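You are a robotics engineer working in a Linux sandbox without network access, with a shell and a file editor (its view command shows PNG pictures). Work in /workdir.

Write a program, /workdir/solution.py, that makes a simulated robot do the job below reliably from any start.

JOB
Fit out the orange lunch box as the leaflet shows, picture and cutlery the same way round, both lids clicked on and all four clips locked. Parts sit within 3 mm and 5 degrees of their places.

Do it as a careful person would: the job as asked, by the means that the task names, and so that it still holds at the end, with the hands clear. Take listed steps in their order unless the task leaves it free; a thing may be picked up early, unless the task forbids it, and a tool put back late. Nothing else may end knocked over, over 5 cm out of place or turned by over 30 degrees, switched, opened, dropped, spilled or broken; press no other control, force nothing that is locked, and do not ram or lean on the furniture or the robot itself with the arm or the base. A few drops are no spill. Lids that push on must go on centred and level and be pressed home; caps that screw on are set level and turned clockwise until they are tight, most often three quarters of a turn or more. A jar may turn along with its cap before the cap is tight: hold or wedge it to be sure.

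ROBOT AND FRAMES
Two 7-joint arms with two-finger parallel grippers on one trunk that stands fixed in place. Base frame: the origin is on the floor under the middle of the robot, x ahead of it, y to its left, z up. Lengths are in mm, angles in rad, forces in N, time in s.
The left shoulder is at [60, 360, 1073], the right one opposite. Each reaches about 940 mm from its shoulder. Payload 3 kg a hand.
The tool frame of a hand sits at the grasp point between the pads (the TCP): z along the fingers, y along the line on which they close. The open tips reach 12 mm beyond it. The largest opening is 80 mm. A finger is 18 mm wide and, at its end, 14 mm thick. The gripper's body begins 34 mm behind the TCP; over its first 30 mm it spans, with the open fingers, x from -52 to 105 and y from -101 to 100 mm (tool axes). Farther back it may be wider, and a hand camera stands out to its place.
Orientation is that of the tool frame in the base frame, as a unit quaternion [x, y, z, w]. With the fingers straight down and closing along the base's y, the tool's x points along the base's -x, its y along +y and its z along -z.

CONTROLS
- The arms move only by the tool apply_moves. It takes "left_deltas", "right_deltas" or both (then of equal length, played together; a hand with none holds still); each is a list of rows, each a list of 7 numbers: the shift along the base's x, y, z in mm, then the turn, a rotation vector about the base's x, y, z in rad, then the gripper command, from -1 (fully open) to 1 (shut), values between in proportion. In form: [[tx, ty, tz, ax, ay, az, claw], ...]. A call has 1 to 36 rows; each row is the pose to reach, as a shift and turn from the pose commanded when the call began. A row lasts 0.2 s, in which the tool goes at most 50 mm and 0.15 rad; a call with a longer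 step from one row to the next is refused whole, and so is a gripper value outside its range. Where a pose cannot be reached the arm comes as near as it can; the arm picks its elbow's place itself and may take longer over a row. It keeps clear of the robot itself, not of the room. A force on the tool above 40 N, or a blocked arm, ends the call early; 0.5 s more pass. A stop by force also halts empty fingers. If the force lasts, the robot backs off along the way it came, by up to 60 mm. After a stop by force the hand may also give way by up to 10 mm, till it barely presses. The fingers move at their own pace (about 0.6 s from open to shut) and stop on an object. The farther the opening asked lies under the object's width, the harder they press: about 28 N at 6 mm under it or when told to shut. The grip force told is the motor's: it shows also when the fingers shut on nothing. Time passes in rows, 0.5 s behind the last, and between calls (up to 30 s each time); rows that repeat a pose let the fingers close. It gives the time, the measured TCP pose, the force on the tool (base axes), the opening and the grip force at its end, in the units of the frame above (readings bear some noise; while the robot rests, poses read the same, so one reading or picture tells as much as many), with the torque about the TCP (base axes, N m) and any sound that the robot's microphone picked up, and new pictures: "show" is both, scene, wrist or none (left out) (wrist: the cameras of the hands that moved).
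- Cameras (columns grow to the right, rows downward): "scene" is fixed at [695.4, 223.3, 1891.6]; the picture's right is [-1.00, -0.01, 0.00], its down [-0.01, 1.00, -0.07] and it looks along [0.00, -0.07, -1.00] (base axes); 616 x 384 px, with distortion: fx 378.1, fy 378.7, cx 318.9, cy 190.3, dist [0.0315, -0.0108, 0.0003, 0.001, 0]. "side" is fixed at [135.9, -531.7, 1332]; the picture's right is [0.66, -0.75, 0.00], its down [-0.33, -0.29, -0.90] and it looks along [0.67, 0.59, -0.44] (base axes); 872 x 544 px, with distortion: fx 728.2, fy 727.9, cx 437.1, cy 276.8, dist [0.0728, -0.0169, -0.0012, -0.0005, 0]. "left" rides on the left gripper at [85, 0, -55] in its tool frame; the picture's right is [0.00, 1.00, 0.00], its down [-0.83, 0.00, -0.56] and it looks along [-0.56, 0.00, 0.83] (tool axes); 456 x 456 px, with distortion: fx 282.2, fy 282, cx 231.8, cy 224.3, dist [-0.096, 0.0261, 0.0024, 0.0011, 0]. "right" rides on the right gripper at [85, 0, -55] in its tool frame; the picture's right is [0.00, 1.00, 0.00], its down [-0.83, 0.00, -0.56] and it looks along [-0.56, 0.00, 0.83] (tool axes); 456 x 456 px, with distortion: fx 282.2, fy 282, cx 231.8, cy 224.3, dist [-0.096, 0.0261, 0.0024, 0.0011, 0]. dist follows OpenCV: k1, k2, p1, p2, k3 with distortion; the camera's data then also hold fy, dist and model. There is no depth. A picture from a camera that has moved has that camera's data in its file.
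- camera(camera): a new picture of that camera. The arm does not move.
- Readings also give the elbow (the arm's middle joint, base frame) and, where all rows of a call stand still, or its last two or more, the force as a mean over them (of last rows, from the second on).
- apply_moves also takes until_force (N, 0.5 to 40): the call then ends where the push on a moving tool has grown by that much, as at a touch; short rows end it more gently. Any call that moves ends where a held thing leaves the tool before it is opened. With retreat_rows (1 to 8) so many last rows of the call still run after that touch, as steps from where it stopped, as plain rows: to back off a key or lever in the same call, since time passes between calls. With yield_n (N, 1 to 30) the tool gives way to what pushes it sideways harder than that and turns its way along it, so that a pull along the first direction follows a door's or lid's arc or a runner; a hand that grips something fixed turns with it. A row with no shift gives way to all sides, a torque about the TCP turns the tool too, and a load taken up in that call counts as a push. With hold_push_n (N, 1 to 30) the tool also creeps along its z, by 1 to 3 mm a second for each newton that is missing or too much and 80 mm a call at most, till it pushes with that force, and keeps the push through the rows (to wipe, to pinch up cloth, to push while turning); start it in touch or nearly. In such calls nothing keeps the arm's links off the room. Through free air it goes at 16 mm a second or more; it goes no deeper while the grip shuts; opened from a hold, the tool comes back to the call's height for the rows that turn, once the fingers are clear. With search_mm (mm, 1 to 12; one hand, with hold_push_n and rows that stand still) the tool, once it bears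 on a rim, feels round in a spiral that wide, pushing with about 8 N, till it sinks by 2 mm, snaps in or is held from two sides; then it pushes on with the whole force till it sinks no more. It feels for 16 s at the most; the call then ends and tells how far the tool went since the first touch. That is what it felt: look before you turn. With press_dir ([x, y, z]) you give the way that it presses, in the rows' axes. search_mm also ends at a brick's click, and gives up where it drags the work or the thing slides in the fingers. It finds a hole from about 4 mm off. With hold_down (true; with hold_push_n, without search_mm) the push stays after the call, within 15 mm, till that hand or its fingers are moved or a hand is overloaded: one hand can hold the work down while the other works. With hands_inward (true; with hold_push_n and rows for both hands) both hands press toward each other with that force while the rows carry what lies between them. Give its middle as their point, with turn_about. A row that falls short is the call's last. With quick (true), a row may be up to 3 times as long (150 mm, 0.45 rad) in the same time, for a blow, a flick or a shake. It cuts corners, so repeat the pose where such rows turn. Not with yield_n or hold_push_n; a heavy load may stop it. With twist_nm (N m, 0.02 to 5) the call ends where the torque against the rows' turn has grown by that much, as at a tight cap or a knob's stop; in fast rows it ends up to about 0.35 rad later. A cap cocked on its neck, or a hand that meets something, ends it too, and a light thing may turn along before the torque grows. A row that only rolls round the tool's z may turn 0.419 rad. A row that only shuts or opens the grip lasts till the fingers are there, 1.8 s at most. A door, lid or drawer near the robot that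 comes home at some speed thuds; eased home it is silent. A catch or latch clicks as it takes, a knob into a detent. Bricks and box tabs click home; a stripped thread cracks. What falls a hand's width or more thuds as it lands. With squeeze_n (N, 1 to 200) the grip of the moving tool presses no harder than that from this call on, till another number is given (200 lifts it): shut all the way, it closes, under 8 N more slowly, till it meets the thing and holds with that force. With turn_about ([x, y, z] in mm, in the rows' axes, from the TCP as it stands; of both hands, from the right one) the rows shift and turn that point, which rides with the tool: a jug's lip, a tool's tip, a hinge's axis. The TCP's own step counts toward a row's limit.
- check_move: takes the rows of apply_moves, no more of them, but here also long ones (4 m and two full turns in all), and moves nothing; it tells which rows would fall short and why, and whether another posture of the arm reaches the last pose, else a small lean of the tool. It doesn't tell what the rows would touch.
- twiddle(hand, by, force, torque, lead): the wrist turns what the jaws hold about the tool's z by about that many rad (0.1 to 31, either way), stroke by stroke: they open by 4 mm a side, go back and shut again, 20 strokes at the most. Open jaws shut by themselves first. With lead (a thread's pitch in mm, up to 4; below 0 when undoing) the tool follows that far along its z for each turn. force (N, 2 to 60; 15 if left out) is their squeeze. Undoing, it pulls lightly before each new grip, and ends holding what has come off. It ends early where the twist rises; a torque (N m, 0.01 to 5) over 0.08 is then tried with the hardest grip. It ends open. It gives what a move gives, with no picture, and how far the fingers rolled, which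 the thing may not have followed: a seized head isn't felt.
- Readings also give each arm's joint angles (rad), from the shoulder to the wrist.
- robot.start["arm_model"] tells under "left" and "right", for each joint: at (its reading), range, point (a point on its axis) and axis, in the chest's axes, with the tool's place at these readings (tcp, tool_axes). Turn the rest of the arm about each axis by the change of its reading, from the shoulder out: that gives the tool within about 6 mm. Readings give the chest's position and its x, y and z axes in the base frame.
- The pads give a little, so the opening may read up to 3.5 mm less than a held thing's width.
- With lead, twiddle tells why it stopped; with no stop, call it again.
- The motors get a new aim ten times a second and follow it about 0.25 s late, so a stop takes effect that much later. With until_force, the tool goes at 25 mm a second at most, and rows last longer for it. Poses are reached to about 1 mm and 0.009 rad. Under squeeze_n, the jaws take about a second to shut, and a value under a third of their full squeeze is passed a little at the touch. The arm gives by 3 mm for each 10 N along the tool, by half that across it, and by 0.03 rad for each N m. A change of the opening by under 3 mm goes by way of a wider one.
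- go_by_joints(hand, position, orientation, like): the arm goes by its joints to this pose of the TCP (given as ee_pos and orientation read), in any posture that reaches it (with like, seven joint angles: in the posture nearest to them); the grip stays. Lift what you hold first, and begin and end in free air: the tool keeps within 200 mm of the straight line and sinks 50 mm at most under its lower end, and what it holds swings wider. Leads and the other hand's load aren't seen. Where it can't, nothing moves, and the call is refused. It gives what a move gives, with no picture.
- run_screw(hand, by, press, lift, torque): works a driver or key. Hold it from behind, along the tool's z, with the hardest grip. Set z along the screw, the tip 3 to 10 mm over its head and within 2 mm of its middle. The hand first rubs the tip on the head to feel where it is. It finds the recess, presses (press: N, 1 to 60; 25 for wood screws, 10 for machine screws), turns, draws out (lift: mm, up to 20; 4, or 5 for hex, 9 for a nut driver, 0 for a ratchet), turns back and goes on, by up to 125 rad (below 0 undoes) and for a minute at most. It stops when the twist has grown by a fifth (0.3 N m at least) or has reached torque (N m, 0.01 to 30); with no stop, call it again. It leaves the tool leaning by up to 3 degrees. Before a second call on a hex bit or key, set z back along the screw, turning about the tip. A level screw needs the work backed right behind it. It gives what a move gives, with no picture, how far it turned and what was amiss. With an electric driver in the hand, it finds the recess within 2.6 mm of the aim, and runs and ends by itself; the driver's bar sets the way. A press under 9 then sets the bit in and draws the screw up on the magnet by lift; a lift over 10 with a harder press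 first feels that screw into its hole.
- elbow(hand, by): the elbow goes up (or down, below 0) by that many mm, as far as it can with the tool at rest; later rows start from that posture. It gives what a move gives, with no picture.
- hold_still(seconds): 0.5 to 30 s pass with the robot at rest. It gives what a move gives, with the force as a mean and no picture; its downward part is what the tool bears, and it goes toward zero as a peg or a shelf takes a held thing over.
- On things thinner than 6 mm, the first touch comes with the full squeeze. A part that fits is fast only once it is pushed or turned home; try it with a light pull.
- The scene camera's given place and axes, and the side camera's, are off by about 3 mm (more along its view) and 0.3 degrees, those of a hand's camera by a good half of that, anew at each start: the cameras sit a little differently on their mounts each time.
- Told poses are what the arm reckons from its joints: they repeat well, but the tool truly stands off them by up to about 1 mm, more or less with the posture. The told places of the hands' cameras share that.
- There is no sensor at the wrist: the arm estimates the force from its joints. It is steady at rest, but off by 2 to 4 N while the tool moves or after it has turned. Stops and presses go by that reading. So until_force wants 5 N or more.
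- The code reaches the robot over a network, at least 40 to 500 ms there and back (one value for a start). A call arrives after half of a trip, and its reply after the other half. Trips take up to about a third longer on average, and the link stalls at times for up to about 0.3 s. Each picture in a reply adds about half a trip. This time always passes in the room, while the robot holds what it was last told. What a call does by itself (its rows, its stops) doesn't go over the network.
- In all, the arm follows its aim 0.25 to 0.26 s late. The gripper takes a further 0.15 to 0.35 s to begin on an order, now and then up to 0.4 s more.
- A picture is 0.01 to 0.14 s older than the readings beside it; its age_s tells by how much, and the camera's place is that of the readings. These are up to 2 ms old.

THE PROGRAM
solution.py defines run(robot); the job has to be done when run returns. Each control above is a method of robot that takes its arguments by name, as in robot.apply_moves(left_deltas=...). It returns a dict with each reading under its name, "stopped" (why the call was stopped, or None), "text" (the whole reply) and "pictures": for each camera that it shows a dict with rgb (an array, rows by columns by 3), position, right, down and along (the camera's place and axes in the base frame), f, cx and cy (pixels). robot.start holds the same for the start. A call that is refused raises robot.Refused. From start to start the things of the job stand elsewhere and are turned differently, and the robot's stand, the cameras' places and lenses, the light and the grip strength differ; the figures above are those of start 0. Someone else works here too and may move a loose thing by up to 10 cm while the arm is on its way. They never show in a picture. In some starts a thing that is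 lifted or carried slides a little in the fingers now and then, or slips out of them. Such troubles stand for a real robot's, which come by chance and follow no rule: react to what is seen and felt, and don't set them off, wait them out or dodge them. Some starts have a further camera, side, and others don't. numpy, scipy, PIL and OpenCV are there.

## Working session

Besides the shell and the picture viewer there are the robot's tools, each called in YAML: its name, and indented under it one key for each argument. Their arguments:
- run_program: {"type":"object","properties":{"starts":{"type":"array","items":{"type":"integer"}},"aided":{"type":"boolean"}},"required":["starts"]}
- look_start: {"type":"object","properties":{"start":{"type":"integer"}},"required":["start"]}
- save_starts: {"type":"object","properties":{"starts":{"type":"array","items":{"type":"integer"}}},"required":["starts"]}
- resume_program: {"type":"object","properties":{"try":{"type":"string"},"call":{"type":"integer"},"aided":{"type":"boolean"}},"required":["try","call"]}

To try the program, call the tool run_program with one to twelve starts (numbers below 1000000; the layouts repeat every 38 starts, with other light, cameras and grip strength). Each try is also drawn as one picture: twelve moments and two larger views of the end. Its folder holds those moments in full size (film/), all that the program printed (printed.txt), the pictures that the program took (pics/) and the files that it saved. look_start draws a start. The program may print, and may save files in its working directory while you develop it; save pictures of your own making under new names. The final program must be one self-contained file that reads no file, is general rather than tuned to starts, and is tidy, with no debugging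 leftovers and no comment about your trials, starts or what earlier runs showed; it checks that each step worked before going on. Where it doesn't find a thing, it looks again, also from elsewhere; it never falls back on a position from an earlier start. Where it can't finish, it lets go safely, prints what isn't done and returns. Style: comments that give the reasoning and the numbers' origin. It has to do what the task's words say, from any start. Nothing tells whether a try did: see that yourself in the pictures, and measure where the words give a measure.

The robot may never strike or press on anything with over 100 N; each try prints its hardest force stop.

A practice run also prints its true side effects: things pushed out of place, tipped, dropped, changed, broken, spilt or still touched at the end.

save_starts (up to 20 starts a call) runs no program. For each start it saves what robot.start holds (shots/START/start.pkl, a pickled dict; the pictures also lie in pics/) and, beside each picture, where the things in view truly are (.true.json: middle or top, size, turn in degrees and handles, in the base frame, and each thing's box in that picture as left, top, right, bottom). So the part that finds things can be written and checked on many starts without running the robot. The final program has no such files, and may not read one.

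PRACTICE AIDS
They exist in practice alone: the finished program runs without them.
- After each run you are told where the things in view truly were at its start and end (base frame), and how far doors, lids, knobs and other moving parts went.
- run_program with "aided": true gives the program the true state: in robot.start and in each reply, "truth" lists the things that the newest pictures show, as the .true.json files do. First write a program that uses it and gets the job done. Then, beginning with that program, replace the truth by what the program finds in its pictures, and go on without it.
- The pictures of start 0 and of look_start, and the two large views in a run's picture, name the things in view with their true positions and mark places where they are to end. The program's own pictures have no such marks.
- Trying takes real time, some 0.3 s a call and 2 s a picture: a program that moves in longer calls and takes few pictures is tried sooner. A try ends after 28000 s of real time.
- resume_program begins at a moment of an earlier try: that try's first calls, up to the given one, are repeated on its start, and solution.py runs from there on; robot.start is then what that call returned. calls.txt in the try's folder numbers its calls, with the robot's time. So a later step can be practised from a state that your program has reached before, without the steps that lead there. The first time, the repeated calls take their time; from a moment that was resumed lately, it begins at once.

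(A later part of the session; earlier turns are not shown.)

run_program:
  starts: [58,59,60,61,62,63,64,65,66,67]
  aided: true

```text
start 58: the program ran to its end; ended at 412 s after 269 calls; force stops 0; side effects: none; picture: runs/037_start58/film.png
truly, at the start (base frame, mm): lunch box divider middle [730.0, -25.0, 791.0], turned -90.0 degrees; pickle tub middle [786.0, -120.0, 785.0], turned -82.0 degrees; small spoon middle [697.0, -150.0, 784.0], turned -90.0 degrees; small fork middle [655.0, -150.0, 783.0], turned -90.0 degrees; pickle tub lid middle [753.0, -295.0, 766.0], turned 84.0 degrees; balloon lunch box lid middle [725.0, 385.0, 799.0], turned -90.0 degrees; orange lunch box middle [735.0, 135.0, 794.0], turned -90.0 degrees; orange lunch box right end clip middle [725.0, 272.0, 805.0], turned to 110.0 degrees (shut 0.0, open 110.0); lunch box work board middle [715.0, 135.0, 779.0], turned -90.0 degrees; orange lunch box near side clip middle [650.0, 385.0, 805.0], turned to 110.0 degrees (shut 0.0, open 110.0); purple lunch box left end clip middle [745.0, -480.0, 932.0], turned to -0.0 degrees (shut 0.0, open 110.0); lunch box leaflet middle [929.0, 149.0, 893.0], turned -90.0 degrees; purple lunch box near side clip middle [686.0, -583.0, 932.0], turned to -0.0 degrees (shut 0.0, open 110.0); orange lunch box far side clip middle [800.0, 385.0, 805.0], turned to 110.0 degrees (shut 0.0, open 110.0); purple lunch box lid middle [750.0, -580.0, 941.0], turned -87.0 degrees; purple lunch box middle [750.0, -580.0, 915.0], turned -87.0 degrees
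truly, at the end (base frame, mm): lunch box divider middle [738.0, 119.0, 794.0], turned -90.0 degrees; pickle tub middle [738.0, 84.0, 788.0], turned 90.0 degrees; small spoon middle [758.0, 173.0, 792.0], turned -89.0 degrees; small fork middle [718.0, 173.0, 791.0], turned -90.0 degrees; pickle tub lid middle [738.0, 84.0, 807.0], turned 90.0 degrees; balloon lunch box lid middle [738.0, 136.0, 820.0], turned -90.0 degrees; purple lunch box near side clip middle [686.0, -583.0, 932.0], turned to -0.0 degrees (shut 0.0, open 110.0); purple lunch box left end clip middle [745.0, -480.0, 932.0], turned to -0.0 degrees (shut 0.0, open 110.0); purple lunch box lid middle [750.0, -580.0, 941.0], turned -87.0 degrees; purple lunch box middle [750.0, -580.0, 915.0], turned -87.0 degrees
truly, parts that move: orange lunch box right end clip turns from 0 (shut) to 110 (open) degrees: 110 at the start, 0.2 to 110 on the way, 0.2 at the end; orange lunch box near side clip turns from 0 (shut) to 110 (open) degrees: 110 at the start, 0.1 to 110 on the way, 0.3 at the end; purple lunch box left end clip turns from 0 (shut) to 110 (open) degrees: -0 at the start, -0 to -0 on the way, -0 at the end; purple lunch box near side clip turns from 0 (shut) to 110 (open) degrees: -0 at the start, -0 to -0 on the way, -0 at the end; orange lunch box far side clip turns from 0 (shut) to 110 (open) degrees: 110 at the start, 0.2 to 110 on the way, 0.4 at the end; orange lunch box left end clip turns from 0 (shut) to 110 (open) degrees: 110 at the start, 0.2 to 110 on the way, 0.2 at the end; right bench cupboard door turns from 0 (shut) to 108 (open) degrees: 0 at the start, 0 to 0 on the way, 0 at the end; purple lunch box far side clip turns from 0 (shut) to 110 (open) degrees: -0 at the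 start, -0 to -0 on the way, -0 at the end
The lunch box is fitted out and locked.

start 59: the program ran to its end; ended at 415 s after 226 calls; force stops 0; side effects: none; picture: runs/037_start59/film.png
truly, at the start (base frame, mm): lunch box divider middle [680.0, 25.0, 791.0], turned -90.0 degrees; pickle tub middle [721.0, -50.0, 785.0], turned -90.0 degrees; small spoon middle [647.0, -100.0, 784.0], turned -90.0 degrees; small fork middle [605.0, -100.0, 783.0], turned -90.0 degrees; pickle tub lid middle [800.0, -133.0, 771.0], turned -59.0 degrees; balloon lunch box lid middle [675.0, 435.0, 799.0], turned -90.0 degrees; purple lunch box left end clip middle [695.0, -430.0, 932.0], turned to -0.0 degrees (shut 0.0, open 110.0); purple lunch box near side clip middle [636.0, -533.0, 932.0], turned to -0.0 degrees (shut 0.0, open 110.0); purple lunch box lid middle [700.0, -530.0, 941.0], turned -87.0 degrees; purple lunch box middle [700.0, -530.0, 915.0], turned -87.0 degrees; orange lunch box middle [685.0, 185.0, 794.0], turned -90.0 degrees; lunch box work board middle [665.0, 185.0, 779.0], turned -90.0 degrees; orange lunch box right end clip middle [675.0, 322.0, 805.0], turned to 110.0 degrees (shut 0.0, open 110.0); orange lunch box near side clip middle [600.0, 435.0, 805.0], turned to 110.0 degrees (shut 0.0, open 110.0); lunch box leaflet middle [879.0, 199.0, 893.0], turned -90.0 degrees; orange lunch box far side clip middle [750.0, 435.0, 805.0], turned to 110.0 degrees (shut 0.0, open 110.0)
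truly, at the end (base frame, mm): lunch box divider middle [688.0, 158.0, 794.0], turned -91.0 degrees; pickle tub middle [688.0, 123.0, 788.0], turned -89.0 degrees; small spoon middle [708.0, 212.0, 792.0], turned -91.0 degrees; small fork middle [668.0, 213.0, 791.0], turned -90.0 degrees; pickle tub lid middle [688.0, 123.0, 807.0], turned -89.0 degrees; balloon lunch box lid middle [688.0, 176.0, 820.0], turned -91.0 degrees; purple lunch box near side clip middle [636.0, -533.0, 932.0], turned to -0.0 degrees (shut 0.0, open 110.0); purple lunch box left end clip middle [695.0, -430.0, 932.0], turned to -0.0 degrees (shut 0.0, open 110.0); purple lunch box lid middle [700.0, -530.0, 941.0], turned -87.0 degrees; purple lunch box middle [700.0, -530.0, 915.0], turned -87.0 degrees; orange lunch box left end clip middle [689.0, 281.0, 812.0], turned to 0.2 degrees (shut 0.0, open 110.0); orange lunch box near side clip middle [622.0, 177.0, 811.0], turned to 0.3 degrees (shut 0.0, open 110.0); lunch box work board middle [665.0, 185.0, 779.0], turned -90.0 degrees
truly, parts that move: purple lunch box left end clip turns from 0 (shut) to 110 (open) degrees: -0 at the start, -0 to -0 on the way, -0 at the end; purple lunch box near side clip turns from 0 (shut) to 110 (open) degrees: -0 at the start, -0 to -0 on the way, -0 at the end; orange lunch box right end clip turns from 0 (shut) to 110 (open) degrees: 110 at the start, 0.2 to 110 on the way, 0.3 at the end; orange lunch box near side clip turns from 0 (shut) to 110 (open) degrees: 110 at the start, 0.3 to 110 on the way, 0.3 at the end; orange lunch box far side clip turns from 0 (shut) to 110 (open) degrees: 110 at the start, 0.2 to 110 on the way, 0.3 at the end; right bench cupboard door turns from 0 (shut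) to 108 (open) degrees: 0 at the start, 0 to 0 on the way, 0 at the end; orange lunch box left end clip turns from 0 (shut) to 110 (open) degrees: 110 at the start, 0.2 to 110 on the way, 0.2 at the end; pink lunch box right end clip turns from 0 (shut) to 110 (open) degrees: -0 at the start, -0 to -0 on the way, -0 at the end
The lunch box is fitted out and locked.

start 60: the program ran to its end; ended at 419 s after 261 calls; force stops 0; side effects: none; picture: runs/037_start60/film.png
truly, at the start (base frame, mm): lunch box divider middle [680.0, 75.0, 791.0], turned -90.0 degrees; pickle tub middle [789.0, -21.0, 781.0], turned -173.0 degrees; small spoon middle [647.0, -50.0, 784.0], turned -90.0 degrees; small fork middle [605.0, -50.0, 783.0], turned -90.0 degrees; pickle tub lid middle [673.0, -159.0, 772.0], turned 124.0 degrees; balloon lunch box lid middle [675.0, 485.0, 799.0], turned -90.0 degrees; purple lunch box left end clip middle [695.0, -380.0, 932.0], turned to -0.0 degrees (shut 0.0, open 110.0); purple lunch box near side clip middle [635.0, -484.0, 932.0], turned to -0.0 degrees (shut 0.0, open 110.0); orange lunch box middle [685.0, 235.0, 794.0], turned -90.0 degrees; purple lunch box lid middle [700.0, -480.0, 941.0], turned -87.0 degrees; lunch box work board middle [665.0, 235.0, 779.0], turned -90.0 degrees; purple lunch box middle [700.0, -480.0, 915.0], turned -87.0 degrees; orange lunch box right end clip middle [675.0, 371.0, 805.0], turned to 110.0 degrees (shut 0.0, open 110.0); orange lunch box near side clip middle [600.0, 485.0, 805.0], turned to 110.0 degrees (shut 0.0, open 110.0); lunch box leaflet middle [879.0, 249.0, 893.0], turned -90.0 degrees; orange lunch box far side clip middle [750.0, 485.0, 805.0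], turned to 110.0 degrees (shut 0.0, open 110.0)
truly, at the end (base frame, mm): lunch box divider middle [690.0, 205.0, 794.0], turned -90.0 degrees; pickle tub middle [688.0, 169.0, 788.0], turned -91.0 degrees; small spoon middle [708.0, 260.0, 792.0], turned -90.0 degrees; small fork middle [669.0, 259.0, 791.0], turned -90.0 degrees; pickle tub lid middle [688.0, 169.0, 807.0], turned 90.0 degrees; balloon lunch box lid middle [689.0, 223.0, 820.0], turned -90.0 degrees; purple lunch box near side clip middle [635.0, -484.0, 932.0], turned to -0.0 degrees (shut 0.0, open 110.0); purple lunch box lid middle [700.0, -480.0, 941.0], turned -87.0 degrees; purple lunch box left end clip middle [695.0, -380.0, 932.0], turned to -0.0 degrees (shut 0.0, open 110.0); purple lunch box middle [700.0, -480.0, 915.0], turned -87.0 degrees; orange lunch box left end clip middle [689.0, 327.0, 812.0], turned to 0.2 degrees (shut 0.0, open 110.0); orange lunch box near side clip middle [623.0, 222.0, 811.0], turned to 0.3 degrees (shut 0.0, open 110.0); lunch box work board middle [665.0, 235.0, 779.0], turned -90.0 degrees; orange lunch box middle [689.0, 223.0, 794.0], turned -90.0 degrees
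truly, parts that move: purple lunch box left end clip turns from 0 (shut) to 110 (open) degrees: -0 at the start, -0 to -0 on the way, -0 at the end; purple lunch box near side clip turns from 0 (shut) to 110 (open) degrees: -0 at the start, -0 to -0 on the way, -0 at the end; orange lunch box right end clip turns from 0 (shut) to 110 (open) degrees: 110 at the start, 0.2 to 110 on the way, 0.2 at the end; orange lunch box near side clip turns from 0 (shut) to 110 (open) degrees: 110 at the start, 0.2 to 110 on the way, 0.3 at the end; orange lunch box far side clip turns from 0 (shut) to 110 (open) degrees: 110 at the start, 0.2 to 110 on the way, 0.3 at the end; right bench cupboard door turns from 0 (shut) to 108 (open) degrees: 0 at the start, 0 to 0 on the way, 0 at the end; orange lunch box left end clip turns from 0 (shut) to 110 (open) degrees: 110 at the start, 0.2 to 110 on the way, 0.2 at the end
The lunch box is fitted out and locked.

start 61: the program ran to its end; ended at 326 s after 224 calls; force stops 0; side effects: none; picture: runs/037_start61/film.png
truly, at the start (base frame, mm): lunch box divider middle [680.0, 75.0, 791.0], turned -90.0 degrees; pickle tub middle [721.0, 0.0, 785.0], turned -90.0 degrees; small spoon middle [647.0, -50.0, 784.0], turned -90.0 degrees; small fork middle [605.0, -50.0, 783.0], turned -90.0 degrees; pickle tub lid middle [717.0, -169.0, 771.0], turned -166.0 degrees; balloon lunch box lid middle [675.0, 485.0, 799.0], turned -90.0 degrees; orange lunch box right end clip middle [675.0, 371.0, 805.0], turned to 110.0 degrees (shut 0.0, open 110.0); orange lunch box middle [685.0, 235.0, 794.0], turned -90.0 degrees; purple lunch box left end clip middle [695.0, -380.0, 932.0], turned to -0.0 degrees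 (shut 0.0, open 110.0); lunch box work board middle [665.0, 235.0, 779.0], turned -90.0 degrees; orange lunch box near side clip middle [600.0, 485.0, 805.0], turned to 110.0 degrees (shut 0.0, open 110.0); purple lunch box near side clip middle [635.0, -484.0, 932.0], turned to -0.0 degrees (shut 0.0, open 110.0); purple lunch box lid middle [700.0, -480.0, 941.0], turned -87.0 degrees; orange lunch box far side clip middle [750.0, 485.0, 805.0], turned to 110.0 degrees (shut 0.0, open 110.0); purple lunch box middle [700.0, -480.0, 915.0], turned -87.0 degrees; lunch box leaflet middle [879.0, 249.0, 893.0], turned -90.0 degrees
truly, at the end (base frame, mm): lunch box divider middle [684.0, 217.0, 794.0], turned -91.0 degrees; pickle tub middle [684.0, 182.0, 788.0], turned -90.0 degrees; small spoon middle [704.0, 271.0, 792.0], turned -91.0 degrees; small fork middle [665.0, 272.0, 791.0], turned -91.0 degrees; pickle tub lid middle [684.0, 182.0, 807.0], turned 90.0 degrees; balloon lunch box lid middle [684.0, 234.0, 820.0], turned -91.0 degrees; purple lunch box near side clip middle [635.0, -484.0, 932.0], turned to -0.0 degrees (shut 0.0, open 110.0); purple lunch box lid middle [700.0, -480.0, 941.0], turned -87.0 degrees; purple lunch box left end clip middle [695.0, -380.0, 932.0], turned to -0.0 degrees (shut 0.0, open 110.0); purple lunch box middle [700.0, -480.0, 915.0], turned -87.0 degrees; orange lunch box near side clip middle [618.0, 235.0, 811.0], turned to 0.4 degrees (shut 0.0, open 110.0); orange lunch box left end clip middle [685.0, 339.0, 812.0], turned to 0.2 degrees (shut 0.0, open 110.0); lunch box work board middle [665.0, 235.0, 779.0], turned -90.0 degrees; orange lunch box middle [684.0, 235.0, 794.0], turned -91.0 degrees
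truly, parts that move: orange lunch box right end clip turns from 0 (shut) to 110 (open) degrees: 110 at the start, 0.2 to 110 on the way, 0.2 at the end; purple lunch box left end clip turns from 0 (shut) to 110 (open) degrees: -0 at the start, -0 to -0 on the way, -0 at the end; orange lunch box near side clip turns from 0 (shut) to 110 (open) degrees: 110 at the start, 0.2 to 110 on the way, 0.4 at the end; purple lunch box near side clip turns from 0 (shut) to 110 (open) degrees: -0 at the start, -0 to -0 on the way, -0 at the end; orange lunch box far side clip turns from 0 (shut) to 110 (open) degrees: 110 at the start, 0.2 to 110 on the way, 0.3 at the end; right bench cupboard door turns from 0 (shut) to 108 (open) degrees: 0 at the start, 0 to 0 on the way, 0 at the end; orange lunch box left end clip turns from 0 (shut) to 110 (open) degrees: 110 at the start, 0.2 to 110 on the way, 0.2 at the end
The lunch box is fitted out and locked.

start 62: the program ran to its end; ended at 380 s after 281 calls; force stops 0; side effects: none; picture: runs/037_start62/film.png
truly, at the start (base frame, mm): lunch box divider middle [630.0, 25.0, 791.0], turned -90.0 degrees; pickle tub middle [671.0, -50.0, 785.0], turned -90.0 degrees; small spoon middle [597.0, -100.0, 784.0], turned -90.0 degrees; small fork middle [555.0, -100.0, 783.0], turned -90.0 degrees; pickle tub lid middle [587.0, -239.0, 766.0], turned -91.0 degrees; balloon lunch box lid middle [625.0, 435.0, 799.0], turned -90.0 degrees; purple lunch box left end clip middle [645.0, -430.0, 932.0], turned to -0.0 degrees (shut 0.0, open 110.0); orange lunch box right end clip middle [625.0, 321.0, 805.0], turned to 110.0 degrees (shut 0.0, open 110.0); orange lunch box middle [635.0, 185.0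, 794.0], turned -90.0 degrees; lunch box work board middle [615.0, 185.0, 779.0], turned -90.0 degrees; orange lunch box near side clip middle [550.0, 435.0, 805.0], turned to 110.0 degrees (shut 0.0, open 110.0); purple lunch box near side clip middle [585.0, -533.0, 932.0], turned to -0.0 degrees (shut 0.0, open 110.0); purple lunch box lid middle [650.0, -530.0, 941.0], turned -87.0 degrees; orange lunch box far side clip middle [700.0, 435.0, 805.0], turned to 110.0 degrees (shut 0.0, open 110.0); purple lunch box middle [650.0, -530.0, 915.0], turned -87.0 degrees; lunch box leaflet middle [829.0, 199.0, 893.0], turned -90.0 degrees
truly, at the end (base frame, mm): lunch box divider middle [638.0, 166.0, 794.0], turned -91.0 degrees; pickle tub middle [639.0, 128.0, 788.0], turned -90.0 degrees; small spoon middle [657.0, 219.0, 792.0], turned -90.0 degrees; small fork middle [617.0, 221.0, 791.0], turned -91.0 degrees; pickle tub lid middle [639.0, 129.0, 807.0], turned -90.0 degrees; balloon lunch box lid middle [637.0, 184.0, 820.0], turned -91.0 degrees; purple lunch box near side clip middle [585.0, -533.0, 932.0], turned to -0.0 degrees (shut 0.0, open 110.0); purple lunch box left end clip middle [645.0, -430.0, 932.0], turned to -0.0 degrees (shut 0.0, open 110.0); purple lunch box lid middle [650.0, -530.0, 941.0], turned -87.0 degrees; purple lunch box middle [650.0, -530.0, 915.0], turned -87.0 degrees; purple lunch box right end clip middle [655.0, -631.0, 932.0], turned to -0.0 degrees (shut 0.0, open 110.0); purple lunch box far side clip middle [714.0, -527.0, 932.0], turned to -0.0 degrees (shut 0.0, open 110.0); orange lunch box left end clip middle [639.0, 289.0, 812.0], turned to 0.2 degrees (shut 0.0, open 110.0); orange lunch box near side clip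 middle [572.0, 185.0, 811.0], turned to 0.3 degrees (shut 0.0, open 110.0); lunch box work board middle [615.0, 185.0, 779.0], turned -90.0 degrees; orange lunch box middle [637.0, 184.0, 794.0], turned -91.0 degrees
truly, parts that move: purple lunch box left end clip turns from 0 (shut) to 110 (open) degrees: -0 at the start, -0 to -0 on the way, -0 at the end; orange lunch box right end clip turns from 0 (shut) to 110 (open) degrees: 110 at the start, 0.2 to 110 on the way, 0.2 at the end; orange lunch box near side clip turns from 0 (shut) to 110 (open) degrees: 110 at the start, 0.2 to 110 on the way, 0.3 at the end; purple lunch box near side clip turns from 0 (shut) to 110 (open) degrees: -0 at the start, -0 to -0 on the way, -0 at the end; orange lunch box far side clip turns from 0 (shut) to 110 (open) degrees: 110 at the start, 0.2 to 110 on the way, 0.4 at the end; purple lunch box far side clip turns from 0 (shut) to 110 (open) degrees: -0 at the start, -0 to -0 on the way, -0 at the end; pink lunch box right end clip turns from 0 (shut) to 110 (open) degrees: -0 at the start, -0 to -0 on the way, -0 at the end; orange lunch box left end clip turns from 0 (shut) to 110 (open) degrees: 109.9 at the start, 0.2 to 109.9 on the way, 0.2 at the end
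divider: the left arm did not get there: stopped in row 3 (left hand): the held thing left the tool; the commanded pose is now the measured one
divider: the divider does not go in
The lunch box is fitted out and locked.

start 63: the program ran to its end; ended at 435 s after 285 calls; force stops 0; side effects: none; picture: runs/037_start63/film.png
truly, at the start (base frame, mm): lunch box divider middle [680.0, -25.0, 791.0], turned -90.0 degrees; pickle tub middle [804.0, -234.0, 776.0], turned 23.0 degrees; small spoon middle [647.0, -150.0, 784.0], turned -90.0 degrees; small fork middle [605.0, -150.0, 783.0], turned -90.0 degrees; pickle tub lid middle [717.0, -142.0, 775.0], turned 86.0 degrees; balloon lunch box lid middle [675.0, 385.0, 799.0], turned -90.0 degrees; purple lunch box left end clip middle [695.0, -480.0, 932.0], turned to -0.0 degrees (shut 0.0, open 110.0); orange lunch box right end clip middle [675.0, 271.0, 805.0], turned to 110.0 degrees (shut 0.0, open 110.0); orange lunch box middle [685.0, 135.0, 794.0], turned -90.0 degrees; lunch box work board middle [665.0, 135.0, 779.0], turned -90.0 degrees; orange lunch box near side clip middle [600.0, 385.0, 805.0], turned to 110.0 degrees (shut 0.0, open 110.0); purple lunch box near side clip middle [635.0, -584.0, 932.0], turned to -0.0 degrees (shut 0.0, open 110.0); purple lunch box lid middle [700.0, -580.0, 941.0], turned -87.0 degrees; purple lunch box middle [700.0, -580.0, 915.0], turned -87.0 degrees; purple lunch box far side clip middle [764.0, -577.0, 932.0], turned to -0.0 degrees (shut 0.0, open 110.0); orange lunch box far side clip middle [750.0, 385.0, 805.0], turned to 110.0 degrees (shut 0.0, open 110.0)
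truly, at the end (base frame, mm): lunch box divider middle [684.0, 116.0, 794.0], turned -89.0 degrees; pickle tub middle [685.0, 80.0, 788.0], turned -90.0 degrees; small spoon middle [704.0, 170.0, 792.0], turned -89.0 degrees; small fork middle [665.0, 170.0, 791.0], turned -89.0 degrees; pickle tub lid middle [685.0, 80.0, 807.0], turned 90.0 degrees; balloon lunch box lid middle [685.0, 134.0, 820.0], turned -89.0 degrees; purple lunch box near side clip middle [635.0, -584.0, 932.0], turned to -0.0 degrees (shut 0.0, open 110.0); purple lunch box left end clip middle [695.0, -480.0, 932.0], turned to -0.0 degrees (shut 0.0, open 110.0); purple lunch box lid middle [700.0, -580.0, 941.0], turned -87.0 degrees; purple lunch box middle [700.0, -580.0, 915.0], turned -87.0 degrees; orange lunch box left end clip middle [684.0, 238.0, 812.0], turned to 0.2 degrees (shut 0.0, open 110.0); orange lunch box near side clip middle [620.0, 133.0, 811.0], turned to 0.4 degrees (shut 0.0, open 110.0)
truly, parts that move: purple lunch box left end clip turns from 0 (shut) to 110 (open) degrees: -0 at the start, -0 to -0 on the way, -0 at the end; orange lunch box right end clip turns from 0 (shut) to 110 (open) degrees: 110 at the start, 0.2 to 110 on the way, 0.2 at the end; orange lunch box near side clip turns from 0 (shut) to 110 (open) degrees: 110 at the start, 0.2 to 110 on the way, 0.4 at the end; purple lunch box near side clip turns from 0 (shut) to 110 (open) degrees: -0 at the start, -0 to -0 on the way, -0 at the end; purple lunch box far side clip turns from 0 (shut) to 110 (open) degrees: -0 at the start, -0 to -0 on the way, -0 at the end; orange lunch box far side clip turns from 0 (shut) to 110 (open) degrees: 110 at the start, 0.1 to 110 on the way, 0.3 at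 the end; orange lunch box left end clip turns from 0 (shut) to 110 (open) degrees: 110 at the start, 0.2 to 110 on the way, 0.2 at the end; white basket handle turns from 0 (shut) to 180 (open) degrees: -0 at the start, -0 to -0 on the way, -0 at the end
box lid: the box lid doesn't sit in the hand as it should
box lid: the box lid doesn't sit in the hand as it should
The lunch box is fitted out and locked.

start 64: the program ran to its end; ended at 420 s after 238 calls; force stops 0; side effects: none; picture: runs/037_start64/film.png
truly, at the start (base frame, mm): lunch box divider middle [730.0, 25.0, 791.0], turned -90.0 degrees; pickle tub middle [743.0, -275.0, 776.0], turned -51.0 degrees; small spoon middle [697.0, -100.0, 784.0], turned -90.0 degrees; small fork middle [655.0, -100.0, 783.0], turned -90.0 degrees; pickle tub lid middle [811.0, -65.0, 775.0], turned -95.0 degrees; balloon lunch box lid middle [725.0, 435.0, 799.0], turned -90.0 degrees; orange lunch box right end clip middle [725.0, 321.0, 805.0], turned to 110.0 degrees (shut 0.0, open 110.0); orange lunch box near side clip middle [650.0, 435.0, 805.0], turned to 110.0 degrees (shut 0.0, open 110.0); lunch box work board middle [715.0, 185.0, 779.0], turned -90.0 degrees; orange lunch box middle [735.0, 185.0, 794.0], turned -90.0 degrees; orange lunch box far side clip middle [800.0, 435.0, 805.0], turned to 110.0 degrees (shut 0.0, open 110.0); purple lunch box left end clip middle [745.0, -430.0, 932.0], turned to -0.0 degrees (shut 0.0, open 110.0); orange lunch box left end clip middle [725.0, 548.0, 805.0], turned to 110.0 degrees (shut 0.0, open 110.0); purple lunch box near side clip middle [685.0, -534.0, 932.0], turned to -0.0 degrees (shut 0.0, open 110.0); lunch box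 leaflet middle [929.0, 199.0, 893.0], turned -90.0 degrees; purple lunch box lid middle [750.0, -530.0, 941.0], turned -87.0 degrees
truly, at the end (base frame, mm): lunch box divider middle [736.0, 167.0, 794.0], turned -89.0 degrees; pickle tub middle [736.0, 130.0, 788.0], turned 91.0 degrees; small spoon middle [755.0, 221.0, 792.0], turned -89.0 degrees; small fork middle [715.0, 220.0, 791.0], turned -90.0 degrees; pickle tub lid middle [736.0, 131.0, 807.0], turned -89.0 degrees; balloon lunch box lid middle [735.0, 185.0, 820.0], turned -89.0 degrees; purple lunch box near side clip middle [685.0, -534.0, 932.0], turned to -0.0 degrees (shut 0.0, open 110.0); purple lunch box left end clip middle [745.0, -430.0, 932.0], turned to -0.0 degrees (shut 0.0, open 110.0); purple lunch box lid middle [750.0, -530.0, 941.0], turned -87.0 degrees; purple lunch box middle [750.0, -530.0, 915.0], turned -87.0 degrees; purple lunch box right end clip middle [755.0, -631.0, 932.0], turned to -0.0 degrees (shut 0.0, open 110.0); orange lunch box left end clip middle [734.0, 289.0, 812.0], turned to 0.2 degrees (shut 0.0, open 110.0); orange lunch box near side clip middle [669.0, 184.0, 811.0], turned to 0.5 degrees (shut 0.0, open 110.0); purple lunch box far side clip middle [814.0, -527.0, 932.0], turned to -0.0 degrees (shut 0.0, open 110.0)
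truly, parts that move: orange lunch box right end clip turns from 0 (shut) to 110 (open) degrees: 110 at the start, 0.2 to 110 on the way, 0.2 at the end; orange lunch box near side clip turns from 0 (shut) to 110 (open) degrees: 110 at the start, 0.2 to 110 on the way, 0.5 at the end; orange lunch box far side clip turns from 0 (shut) to 110 (open) degrees: 110 at the start, 0.1 to 110 on the way, 0.3 at the end; purple lunch box left end clip turns from 0 (shut) to 110 (open) degrees: -0 at the start, -0 to -0 on the way, -0 at the end; orange lunch box left end clip turns from 0 (shut) to 110 (open) degrees: 110 at the start, 0.2 to 110 on the way, 0.2 at the end; purple lunch box near side clip turns from 0 (shut) to 110 (open) degrees: -0 at the start, -0 to -0 on the way, -0 at the end; purple lunch box right end clip turns from 0 (shut) to 110 (open) degrees: -0 at the start, -0 to -0 on the way, -0 at the end; purple lunch box far side clip turns from 0 (shut) to 110 (open) degrees: -0 at the start, -0 to -0 on the way, -0 at the end
The lunch box is fitted out and locked.

start 65: the program ran to its end; ended at 396 s after 252 calls; force stops 0; side effects: none; picture: runs/037_start65/film.png
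truly, at the start (base frame, mm): lunch box divider middle [680.0, -25.0, 791.0], turned -90.0 degrees; pickle tub middle [814.0, -125.0, 776.0], turned 13.0 degrees; small spoon middle [647.0, -150.0, 784.0], turned -90.0 degrees; small fork middle [605.0, -150.0, 783.0], turned -90.0 degrees; pickle tub lid middle [616.0, -266.0, 771.0], turned -75.0 degrees; balloon lunch box lid middle [675.0, 385.0, 799.0], turned -90.0 degrees; orange lunch box right end clip middle [675.0, 271.0, 805.0], turned to 110.0 degrees (shut 0.0, open 110.0); orange lunch box middle [685.0, 135.0, 794.0], turned -90.0 degrees; lunch box work board middle [665.0, 135.0, 779.0], turned -90.0 degrees; orange lunch box near side clip middle [600.0, 385.0, 805.0], turned to 110.0 degrees (shut 0.0, open 110.0); purple lunch box left end clip middle [695.0, -480.0, 932.0], turned to -0.0 degrees (shut 0.0, open 110.0); purple lunch box near side clip middle [635.0, -584.0, 932.0], turned to -0.0 degrees (shut 0.0, open 110.0); orange lunch box far side clip middle [750.0, 385.0, 805.0], turned to 110.0 degrees (shut 0.0, open 110.0); lunch box leaflet middle [879.0, 149.0, 893.0], turned -90.0 degrees; purple lunch box lid middle [700.0, -580.0, 941.0], turned -87.0 degrees; orange lunch box left end clip middle [675.0, 498.0, 805.0], turned to 110.0 degrees (shut 0.0, open 110.0)
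truly, at the end (base frame, mm): lunch box divider middle [685.0, 119.0, 794.0], turned -91.0 degrees; pickle tub middle [684.0, 83.0, 788.0], turned 90.0 degrees; small spoon middle [706.0, 173.0, 792.0], turned -91.0 degrees; small fork middle [666.0, 175.0, 791.0], turned -91.0 degrees; pickle tub lid middle [684.0, 83.0, 807.0], turned -90.0 degrees; balloon lunch box lid middle [685.0, 137.0, 820.0], turned -91.0 degrees; purple lunch box near side clip middle [635.0, -584.0, 932.0], turned to -0.0 degrees (shut 0.0, open 110.0); purple lunch box left end clip middle [695.0, -480.0, 932.0], turned to -0.0 degrees (shut 0.0, open 110.0); purple lunch box lid middle [700.0, -580.0, 941.0], turned -87.0 degrees; purple lunch box middle [700.0, -580.0, 915.0], turned -87.0 degrees; purple lunch box far side clip middle [764.0, -577.0, 932.0], turned to -0.0 degrees (shut 0.0, open 110.0); orange lunch box left end clip middle [686.0, 241.0, 812.0], turned to 0.2 degrees (shut 0.0, open 110.0); orange lunch box near side clip middle [619.0, 137.0, 811.0], turned to 0.5 degrees (shut 0.0, open 110.0)
truly, parts that move: orange lunch box right end clip turns from 0 (shut) to 110 (open) degrees: 110 at the start, 0.2 to 110 on the way, 0.2 at the end; orange lunch box near side clip turns from 0 (shut) to 110 (open) degrees: 110 at the start, 0.2 to 110 on the way, 0.5 at the end; purple lunch box left end clip turns from 0 (shut) to 110 (open) degrees: -0 at the start, -0 to -0 on the way, -0 at the end; purple lunch box near side clip turns from 0 (shut) to 110 (open) degrees: -0 at the start, -0 to -0 on the way, -0 at the end; orange lunch box far side clip turns from 0 (shut) to 110 (open) degrees: 110 at the start, 0.1 to 110 on the way, 0.3 at the end; orange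 lunch box left end clip turns from 0 (shut) to 110 (open) degrees: 110 at the start, 0.2 to 110 on the way, 0.2 at the end; purple lunch box far side clip turns from 0 (shut) to 110 (open) degrees: -0 at the start, -0 to -0 on the way, -0 at the end; right bench cupboard door turns from 0 (shut) to 108 (open) degrees: 0 at the start, 0 to 0 on the way, 0 at the end
The lunch box is fitted out and locked.

start 66: the program ran to its end; ended at 414 s after 257 calls; force stops 0; side effects: none; picture: runs/037_start66/film.png
truly, at the start (base frame, mm): lunch box divider middle [680.0, -75.0, 791.0], turned -90.0 degrees; pickle tub middle [721.0, -150.0, 785.0], turned -90.0 degrees; small spoon middle [647.0, -200.0, 784.0], turned -90.0 degrees; small fork middle [605.0, -200.0, 783.0], turned -90.0 degrees; pickle tub lid middle [818.0, -243.0, 766.0], turned 3.0 degrees; balloon lunch box lid middle [675.0, 335.0, 799.0], turned -90.0 degrees; purple lunch box left end clip middle [695.0, -530.0, 932.0], turned to -0.0 degrees (shut 0.0, open 110.0); orange lunch box right end clip middle [675.0, 222.0, 805.0], turned to 110.0 degrees (shut 0.0, open 110.0); orange lunch box near side clip middle [600.0, 335.0, 805.0], turned to 110.0 degrees (shut 0.0, open 110.0); orange lunch box middle [685.0, 85.0, 794.0], turned -90.0 degrees; purple lunch box near side clip middle [636.0, -633.0, 932.0], turned to -0.0 degrees (shut 0.0, open 110.0); lunch box work board middle [665.0, 85.0, 779.0], turned -90.0 degrees; purple lunch box lid middle [700.0, -630.0, 941.0], turned -87.0 degrees; purple lunch box middle [700.0, -630.0, 915.0], turned -87.0 degrees; orange lunch box far side clip middle [750.0, 335.0, 805.0], turned to 110.0 degrees (shut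 0.0, open 110.0); purple lunch box far side clip middle [764.0, -627.0, 932.0], turned to -0.0 degrees (shut 0.0, open 110.0)
truly, at the end (base frame, mm): lunch box divider middle [686.0, 67.0, 794.0], turned -91.0 degrees; pickle tub middle [685.0, 31.0, 788.0], turned 90.0 degrees; small spoon middle [706.0, 121.0, 792.0], turned -91.0 degrees; small fork middle [666.0, 121.0, 791.0], turned -91.0 degrees; pickle tub lid middle [685.0, 31.0, 807.0], turned 90.0 degrees; balloon lunch box lid middle [686.0, 85.0, 820.0], turned -91.0 degrees; purple lunch box near side clip middle [636.0, -633.0, 932.0], turned to -0.0 degrees (shut 0.0, open 110.0); purple lunch box left end clip middle [695.0, -530.0, 932.0], turned to -0.0 degrees (shut 0.0, open 110.0); purple lunch box lid middle [700.0, -630.0, 941.0], turned -87.0 degrees; purple lunch box middle [700.0, -630.0, 915.0], turned -87.0 degrees; purple lunch box far side clip middle [764.0, -627.0, 932.0], turned to -0.0 degrees (shut 0.0, open 110.0); orange lunch box left end clip middle [688.0, 189.0, 812.0], turned to 0.2 degrees (shut 0.0, open 110.0)
truly, parts that move: purple lunch box left end clip turns from 0 (shut) to 110 (open) degrees: -0 at the start, -0 to -0 on the way, -0 at the end; orange lunch box right end clip turns from 0 (shut) to 110 (open) degrees: 110 at the start, 0.2 to 110 on the way, 0.2 at the end; orange lunch box near side clip turns from 0 (shut) to 110 (open) degrees: 110 at the start, 0.2 to 110 on the way, 0.3 at the end; purple lunch box near side clip turns from 0 (shut) to 110 (open) degrees: -0 at the start, -0 to -0 on the way, -0 at the end; orange lunch box far side clip turns from 0 (shut) to 110 (open) degrees: 110 at the start, 0.2 to 110 on the way, 0.3 at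 the end; purple lunch box far side clip turns from 0 (shut) to 110 (open) degrees: -0 at the start, -0 to -0 on the way, -0 at the end; pink lunch box right end clip turns from 0 (shut) to 110 (open) degrees: -0 at the start, -0 to -0 on the way, -0 at the end; right bench cupboard door turns from 0 (shut) to 108 (open) degrees: 0 at the start, 0 to 0 on the way, 0 at the end
tub: the grip on the tub reads 26.6 mm instead of 18.2
The lunch box is fitted out and locked.

start 67: the program ran to its end; ended at 134 s after 75 calls; force stops 0; side effects: none; picture: runs/037_start67/film.png
truly, at the start (base frame, mm): lunch box divider middle [630.0, -25.0, 791.0], turned -90.0 degrees; pickle tub middle [671.0, -100.0, 785.0], turned -90.0 degrees; small spoon middle [597.0, -150.0, 784.0], turned -90.0 degrees; small fork middle [555.0, -150.0, 783.0], turned -90.0 degrees; pickle tub lid middle [768.0, -236.0, 766.0], turned 165.0 degrees; balloon lunch box lid middle [625.0, 385.0, 799.0], turned -90.0 degrees; orange lunch box middle [635.0, 135.0, 794.0], turned -90.0 degrees; lunch box work board middle [615.0, 135.0, 779.0], turned -90.0 degrees; orange lunch box right end clip middle [625.0, 271.0, 805.0], turned to 110.0 degrees (shut 0.0, open 110.0); lunch box leaflet middle [829.0, 149.0, 893.0], turned -90.0 degrees; purple lunch box left end clip middle [645.0, -480.0, 932.0], turned to -0.0 degrees (shut 0.0, open 110.0); orange lunch box near side clip middle [550.0, 385.0, 805.0], turned to 110.0 degrees (shut 0.0, open 110.0); orange lunch box far side clip middle [700.0, 385.0, 805.0], turned to 110.0 degrees (shut 0.0, open 110.0); purple lunch box near side clip middle [585.0, -583.0, 932.0], turned to -0.0 degrees (shut 0.0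, open 110.0); purple lunch box lid middle [650.0, -580.0, 941.0], turned -87.0 degrees; pink lunch box right end clip middle [967.0, 116.0, 870.0], turned to -0.0 degrees (shut 0.0, open 110.0)
truly, at the end (base frame, mm): lunch box divider middle [636.0, 117.0, 794.0], turned -90.0 degrees; pickle tub middle [634.0, 80.0, 788.0], turned -89.0 degrees; small spoon middle [597.0, -150.0, 784.0], turned -90.0 degrees; small fork middle [555.0, -150.0, 783.0], turned -90.0 degrees; pickle tub lid middle [634.0, 80.0, 807.0], turned -92.0 degrees; balloon lunch box lid middle [625.0, 385.0, 799.0], turned -90.0 degrees; purple lunch box near side clip middle [585.0, -583.0, 932.0], turned to -0.0 degrees (shut 0.0, open 110.0); orange lunch box near side clip middle [550.0, 385.0, 805.0], turned to 110.0 degrees (shut 0.0, open 110.0); purple lunch box left end clip middle [645.0, -480.0, 932.0], turned to -0.0 degrees (shut 0.0, open 110.0); purple lunch box lid middle [650.0, -580.0, 941.0], turned -87.0 degrees; purple lunch box middle [650.0, -580.0, 915.0], turned -87.0 degrees; orange lunch box left end clip middle [625.0, 498.0, 805.0], turned to 110.0 degrees (shut 0.0, open 110.0); orange lunch box right end clip middle [625.0, 271.0, 805.0], turned to 110.0 degrees (shut 0.0, open 110.0); purple lunch box far side clip middle [714.0, -577.0, 932.0], turned to -0.0 degrees (shut 0.0, open 110.0); purple lunch box right end clip middle [655.0, -681.0, 932.0], turned to -0.0 degrees (shut 0.0, open 110.0); orange lunch box far side clip middle [700.0, 385.0, 805.0], turned to 110.0 degrees (shut 0.0, open 110.0)
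truly, parts that move: orange lunch box right end clip turns from 0 (shut) to 110 (open) degrees: 110 at the start, 110 to 110 on the way, 110 at the end; purple lunch box left end clip turns from 0 (shut) to 110 (open) degrees: -0 at the start, -0 to -0 on the way, -0 at the end; orange lunch box near side clip turns from 0 (shut) to 110 (open) degrees: 110 at the start, 110 to 110 on the way, 110 at the end; orange lunch box far side clip turns from 0 (shut) to 110 (open) degrees: 110 at the start, 110 to 110 on the way, 110 at the end; purple lunch box near side clip turns from 0 (shut) to 110 (open) degrees: -0 at the start, -0 to -0 on the way, -0 at the end; pink lunch box right end clip turns from 0 (shut) to 110 (open) degrees: -0 at the start, -0 to -0 on the way, -0 at the end; purple lunch box far side clip turns from 0 (shut) to 110 (open) degrees: -0 at the start, -0 to -0 on the way, -0 at the end; purple lunch box right end clip turns from 0 (shut) to 110 (open) degrees: -0 at the start, -0 to -0 on the way, -0 at the end
tub lid: the right arm did not get there: stopped in row 4 (right hand): the held thing left the tool; the commanded pose is now the measured one
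the right arm did not get there: stopped in row 1 (right hand): the held thing left the tool; the commanded pose is now the measured one
Not done: tub lid, fork, spoon, box lid, near clip, far clip, right clip, left clip
```

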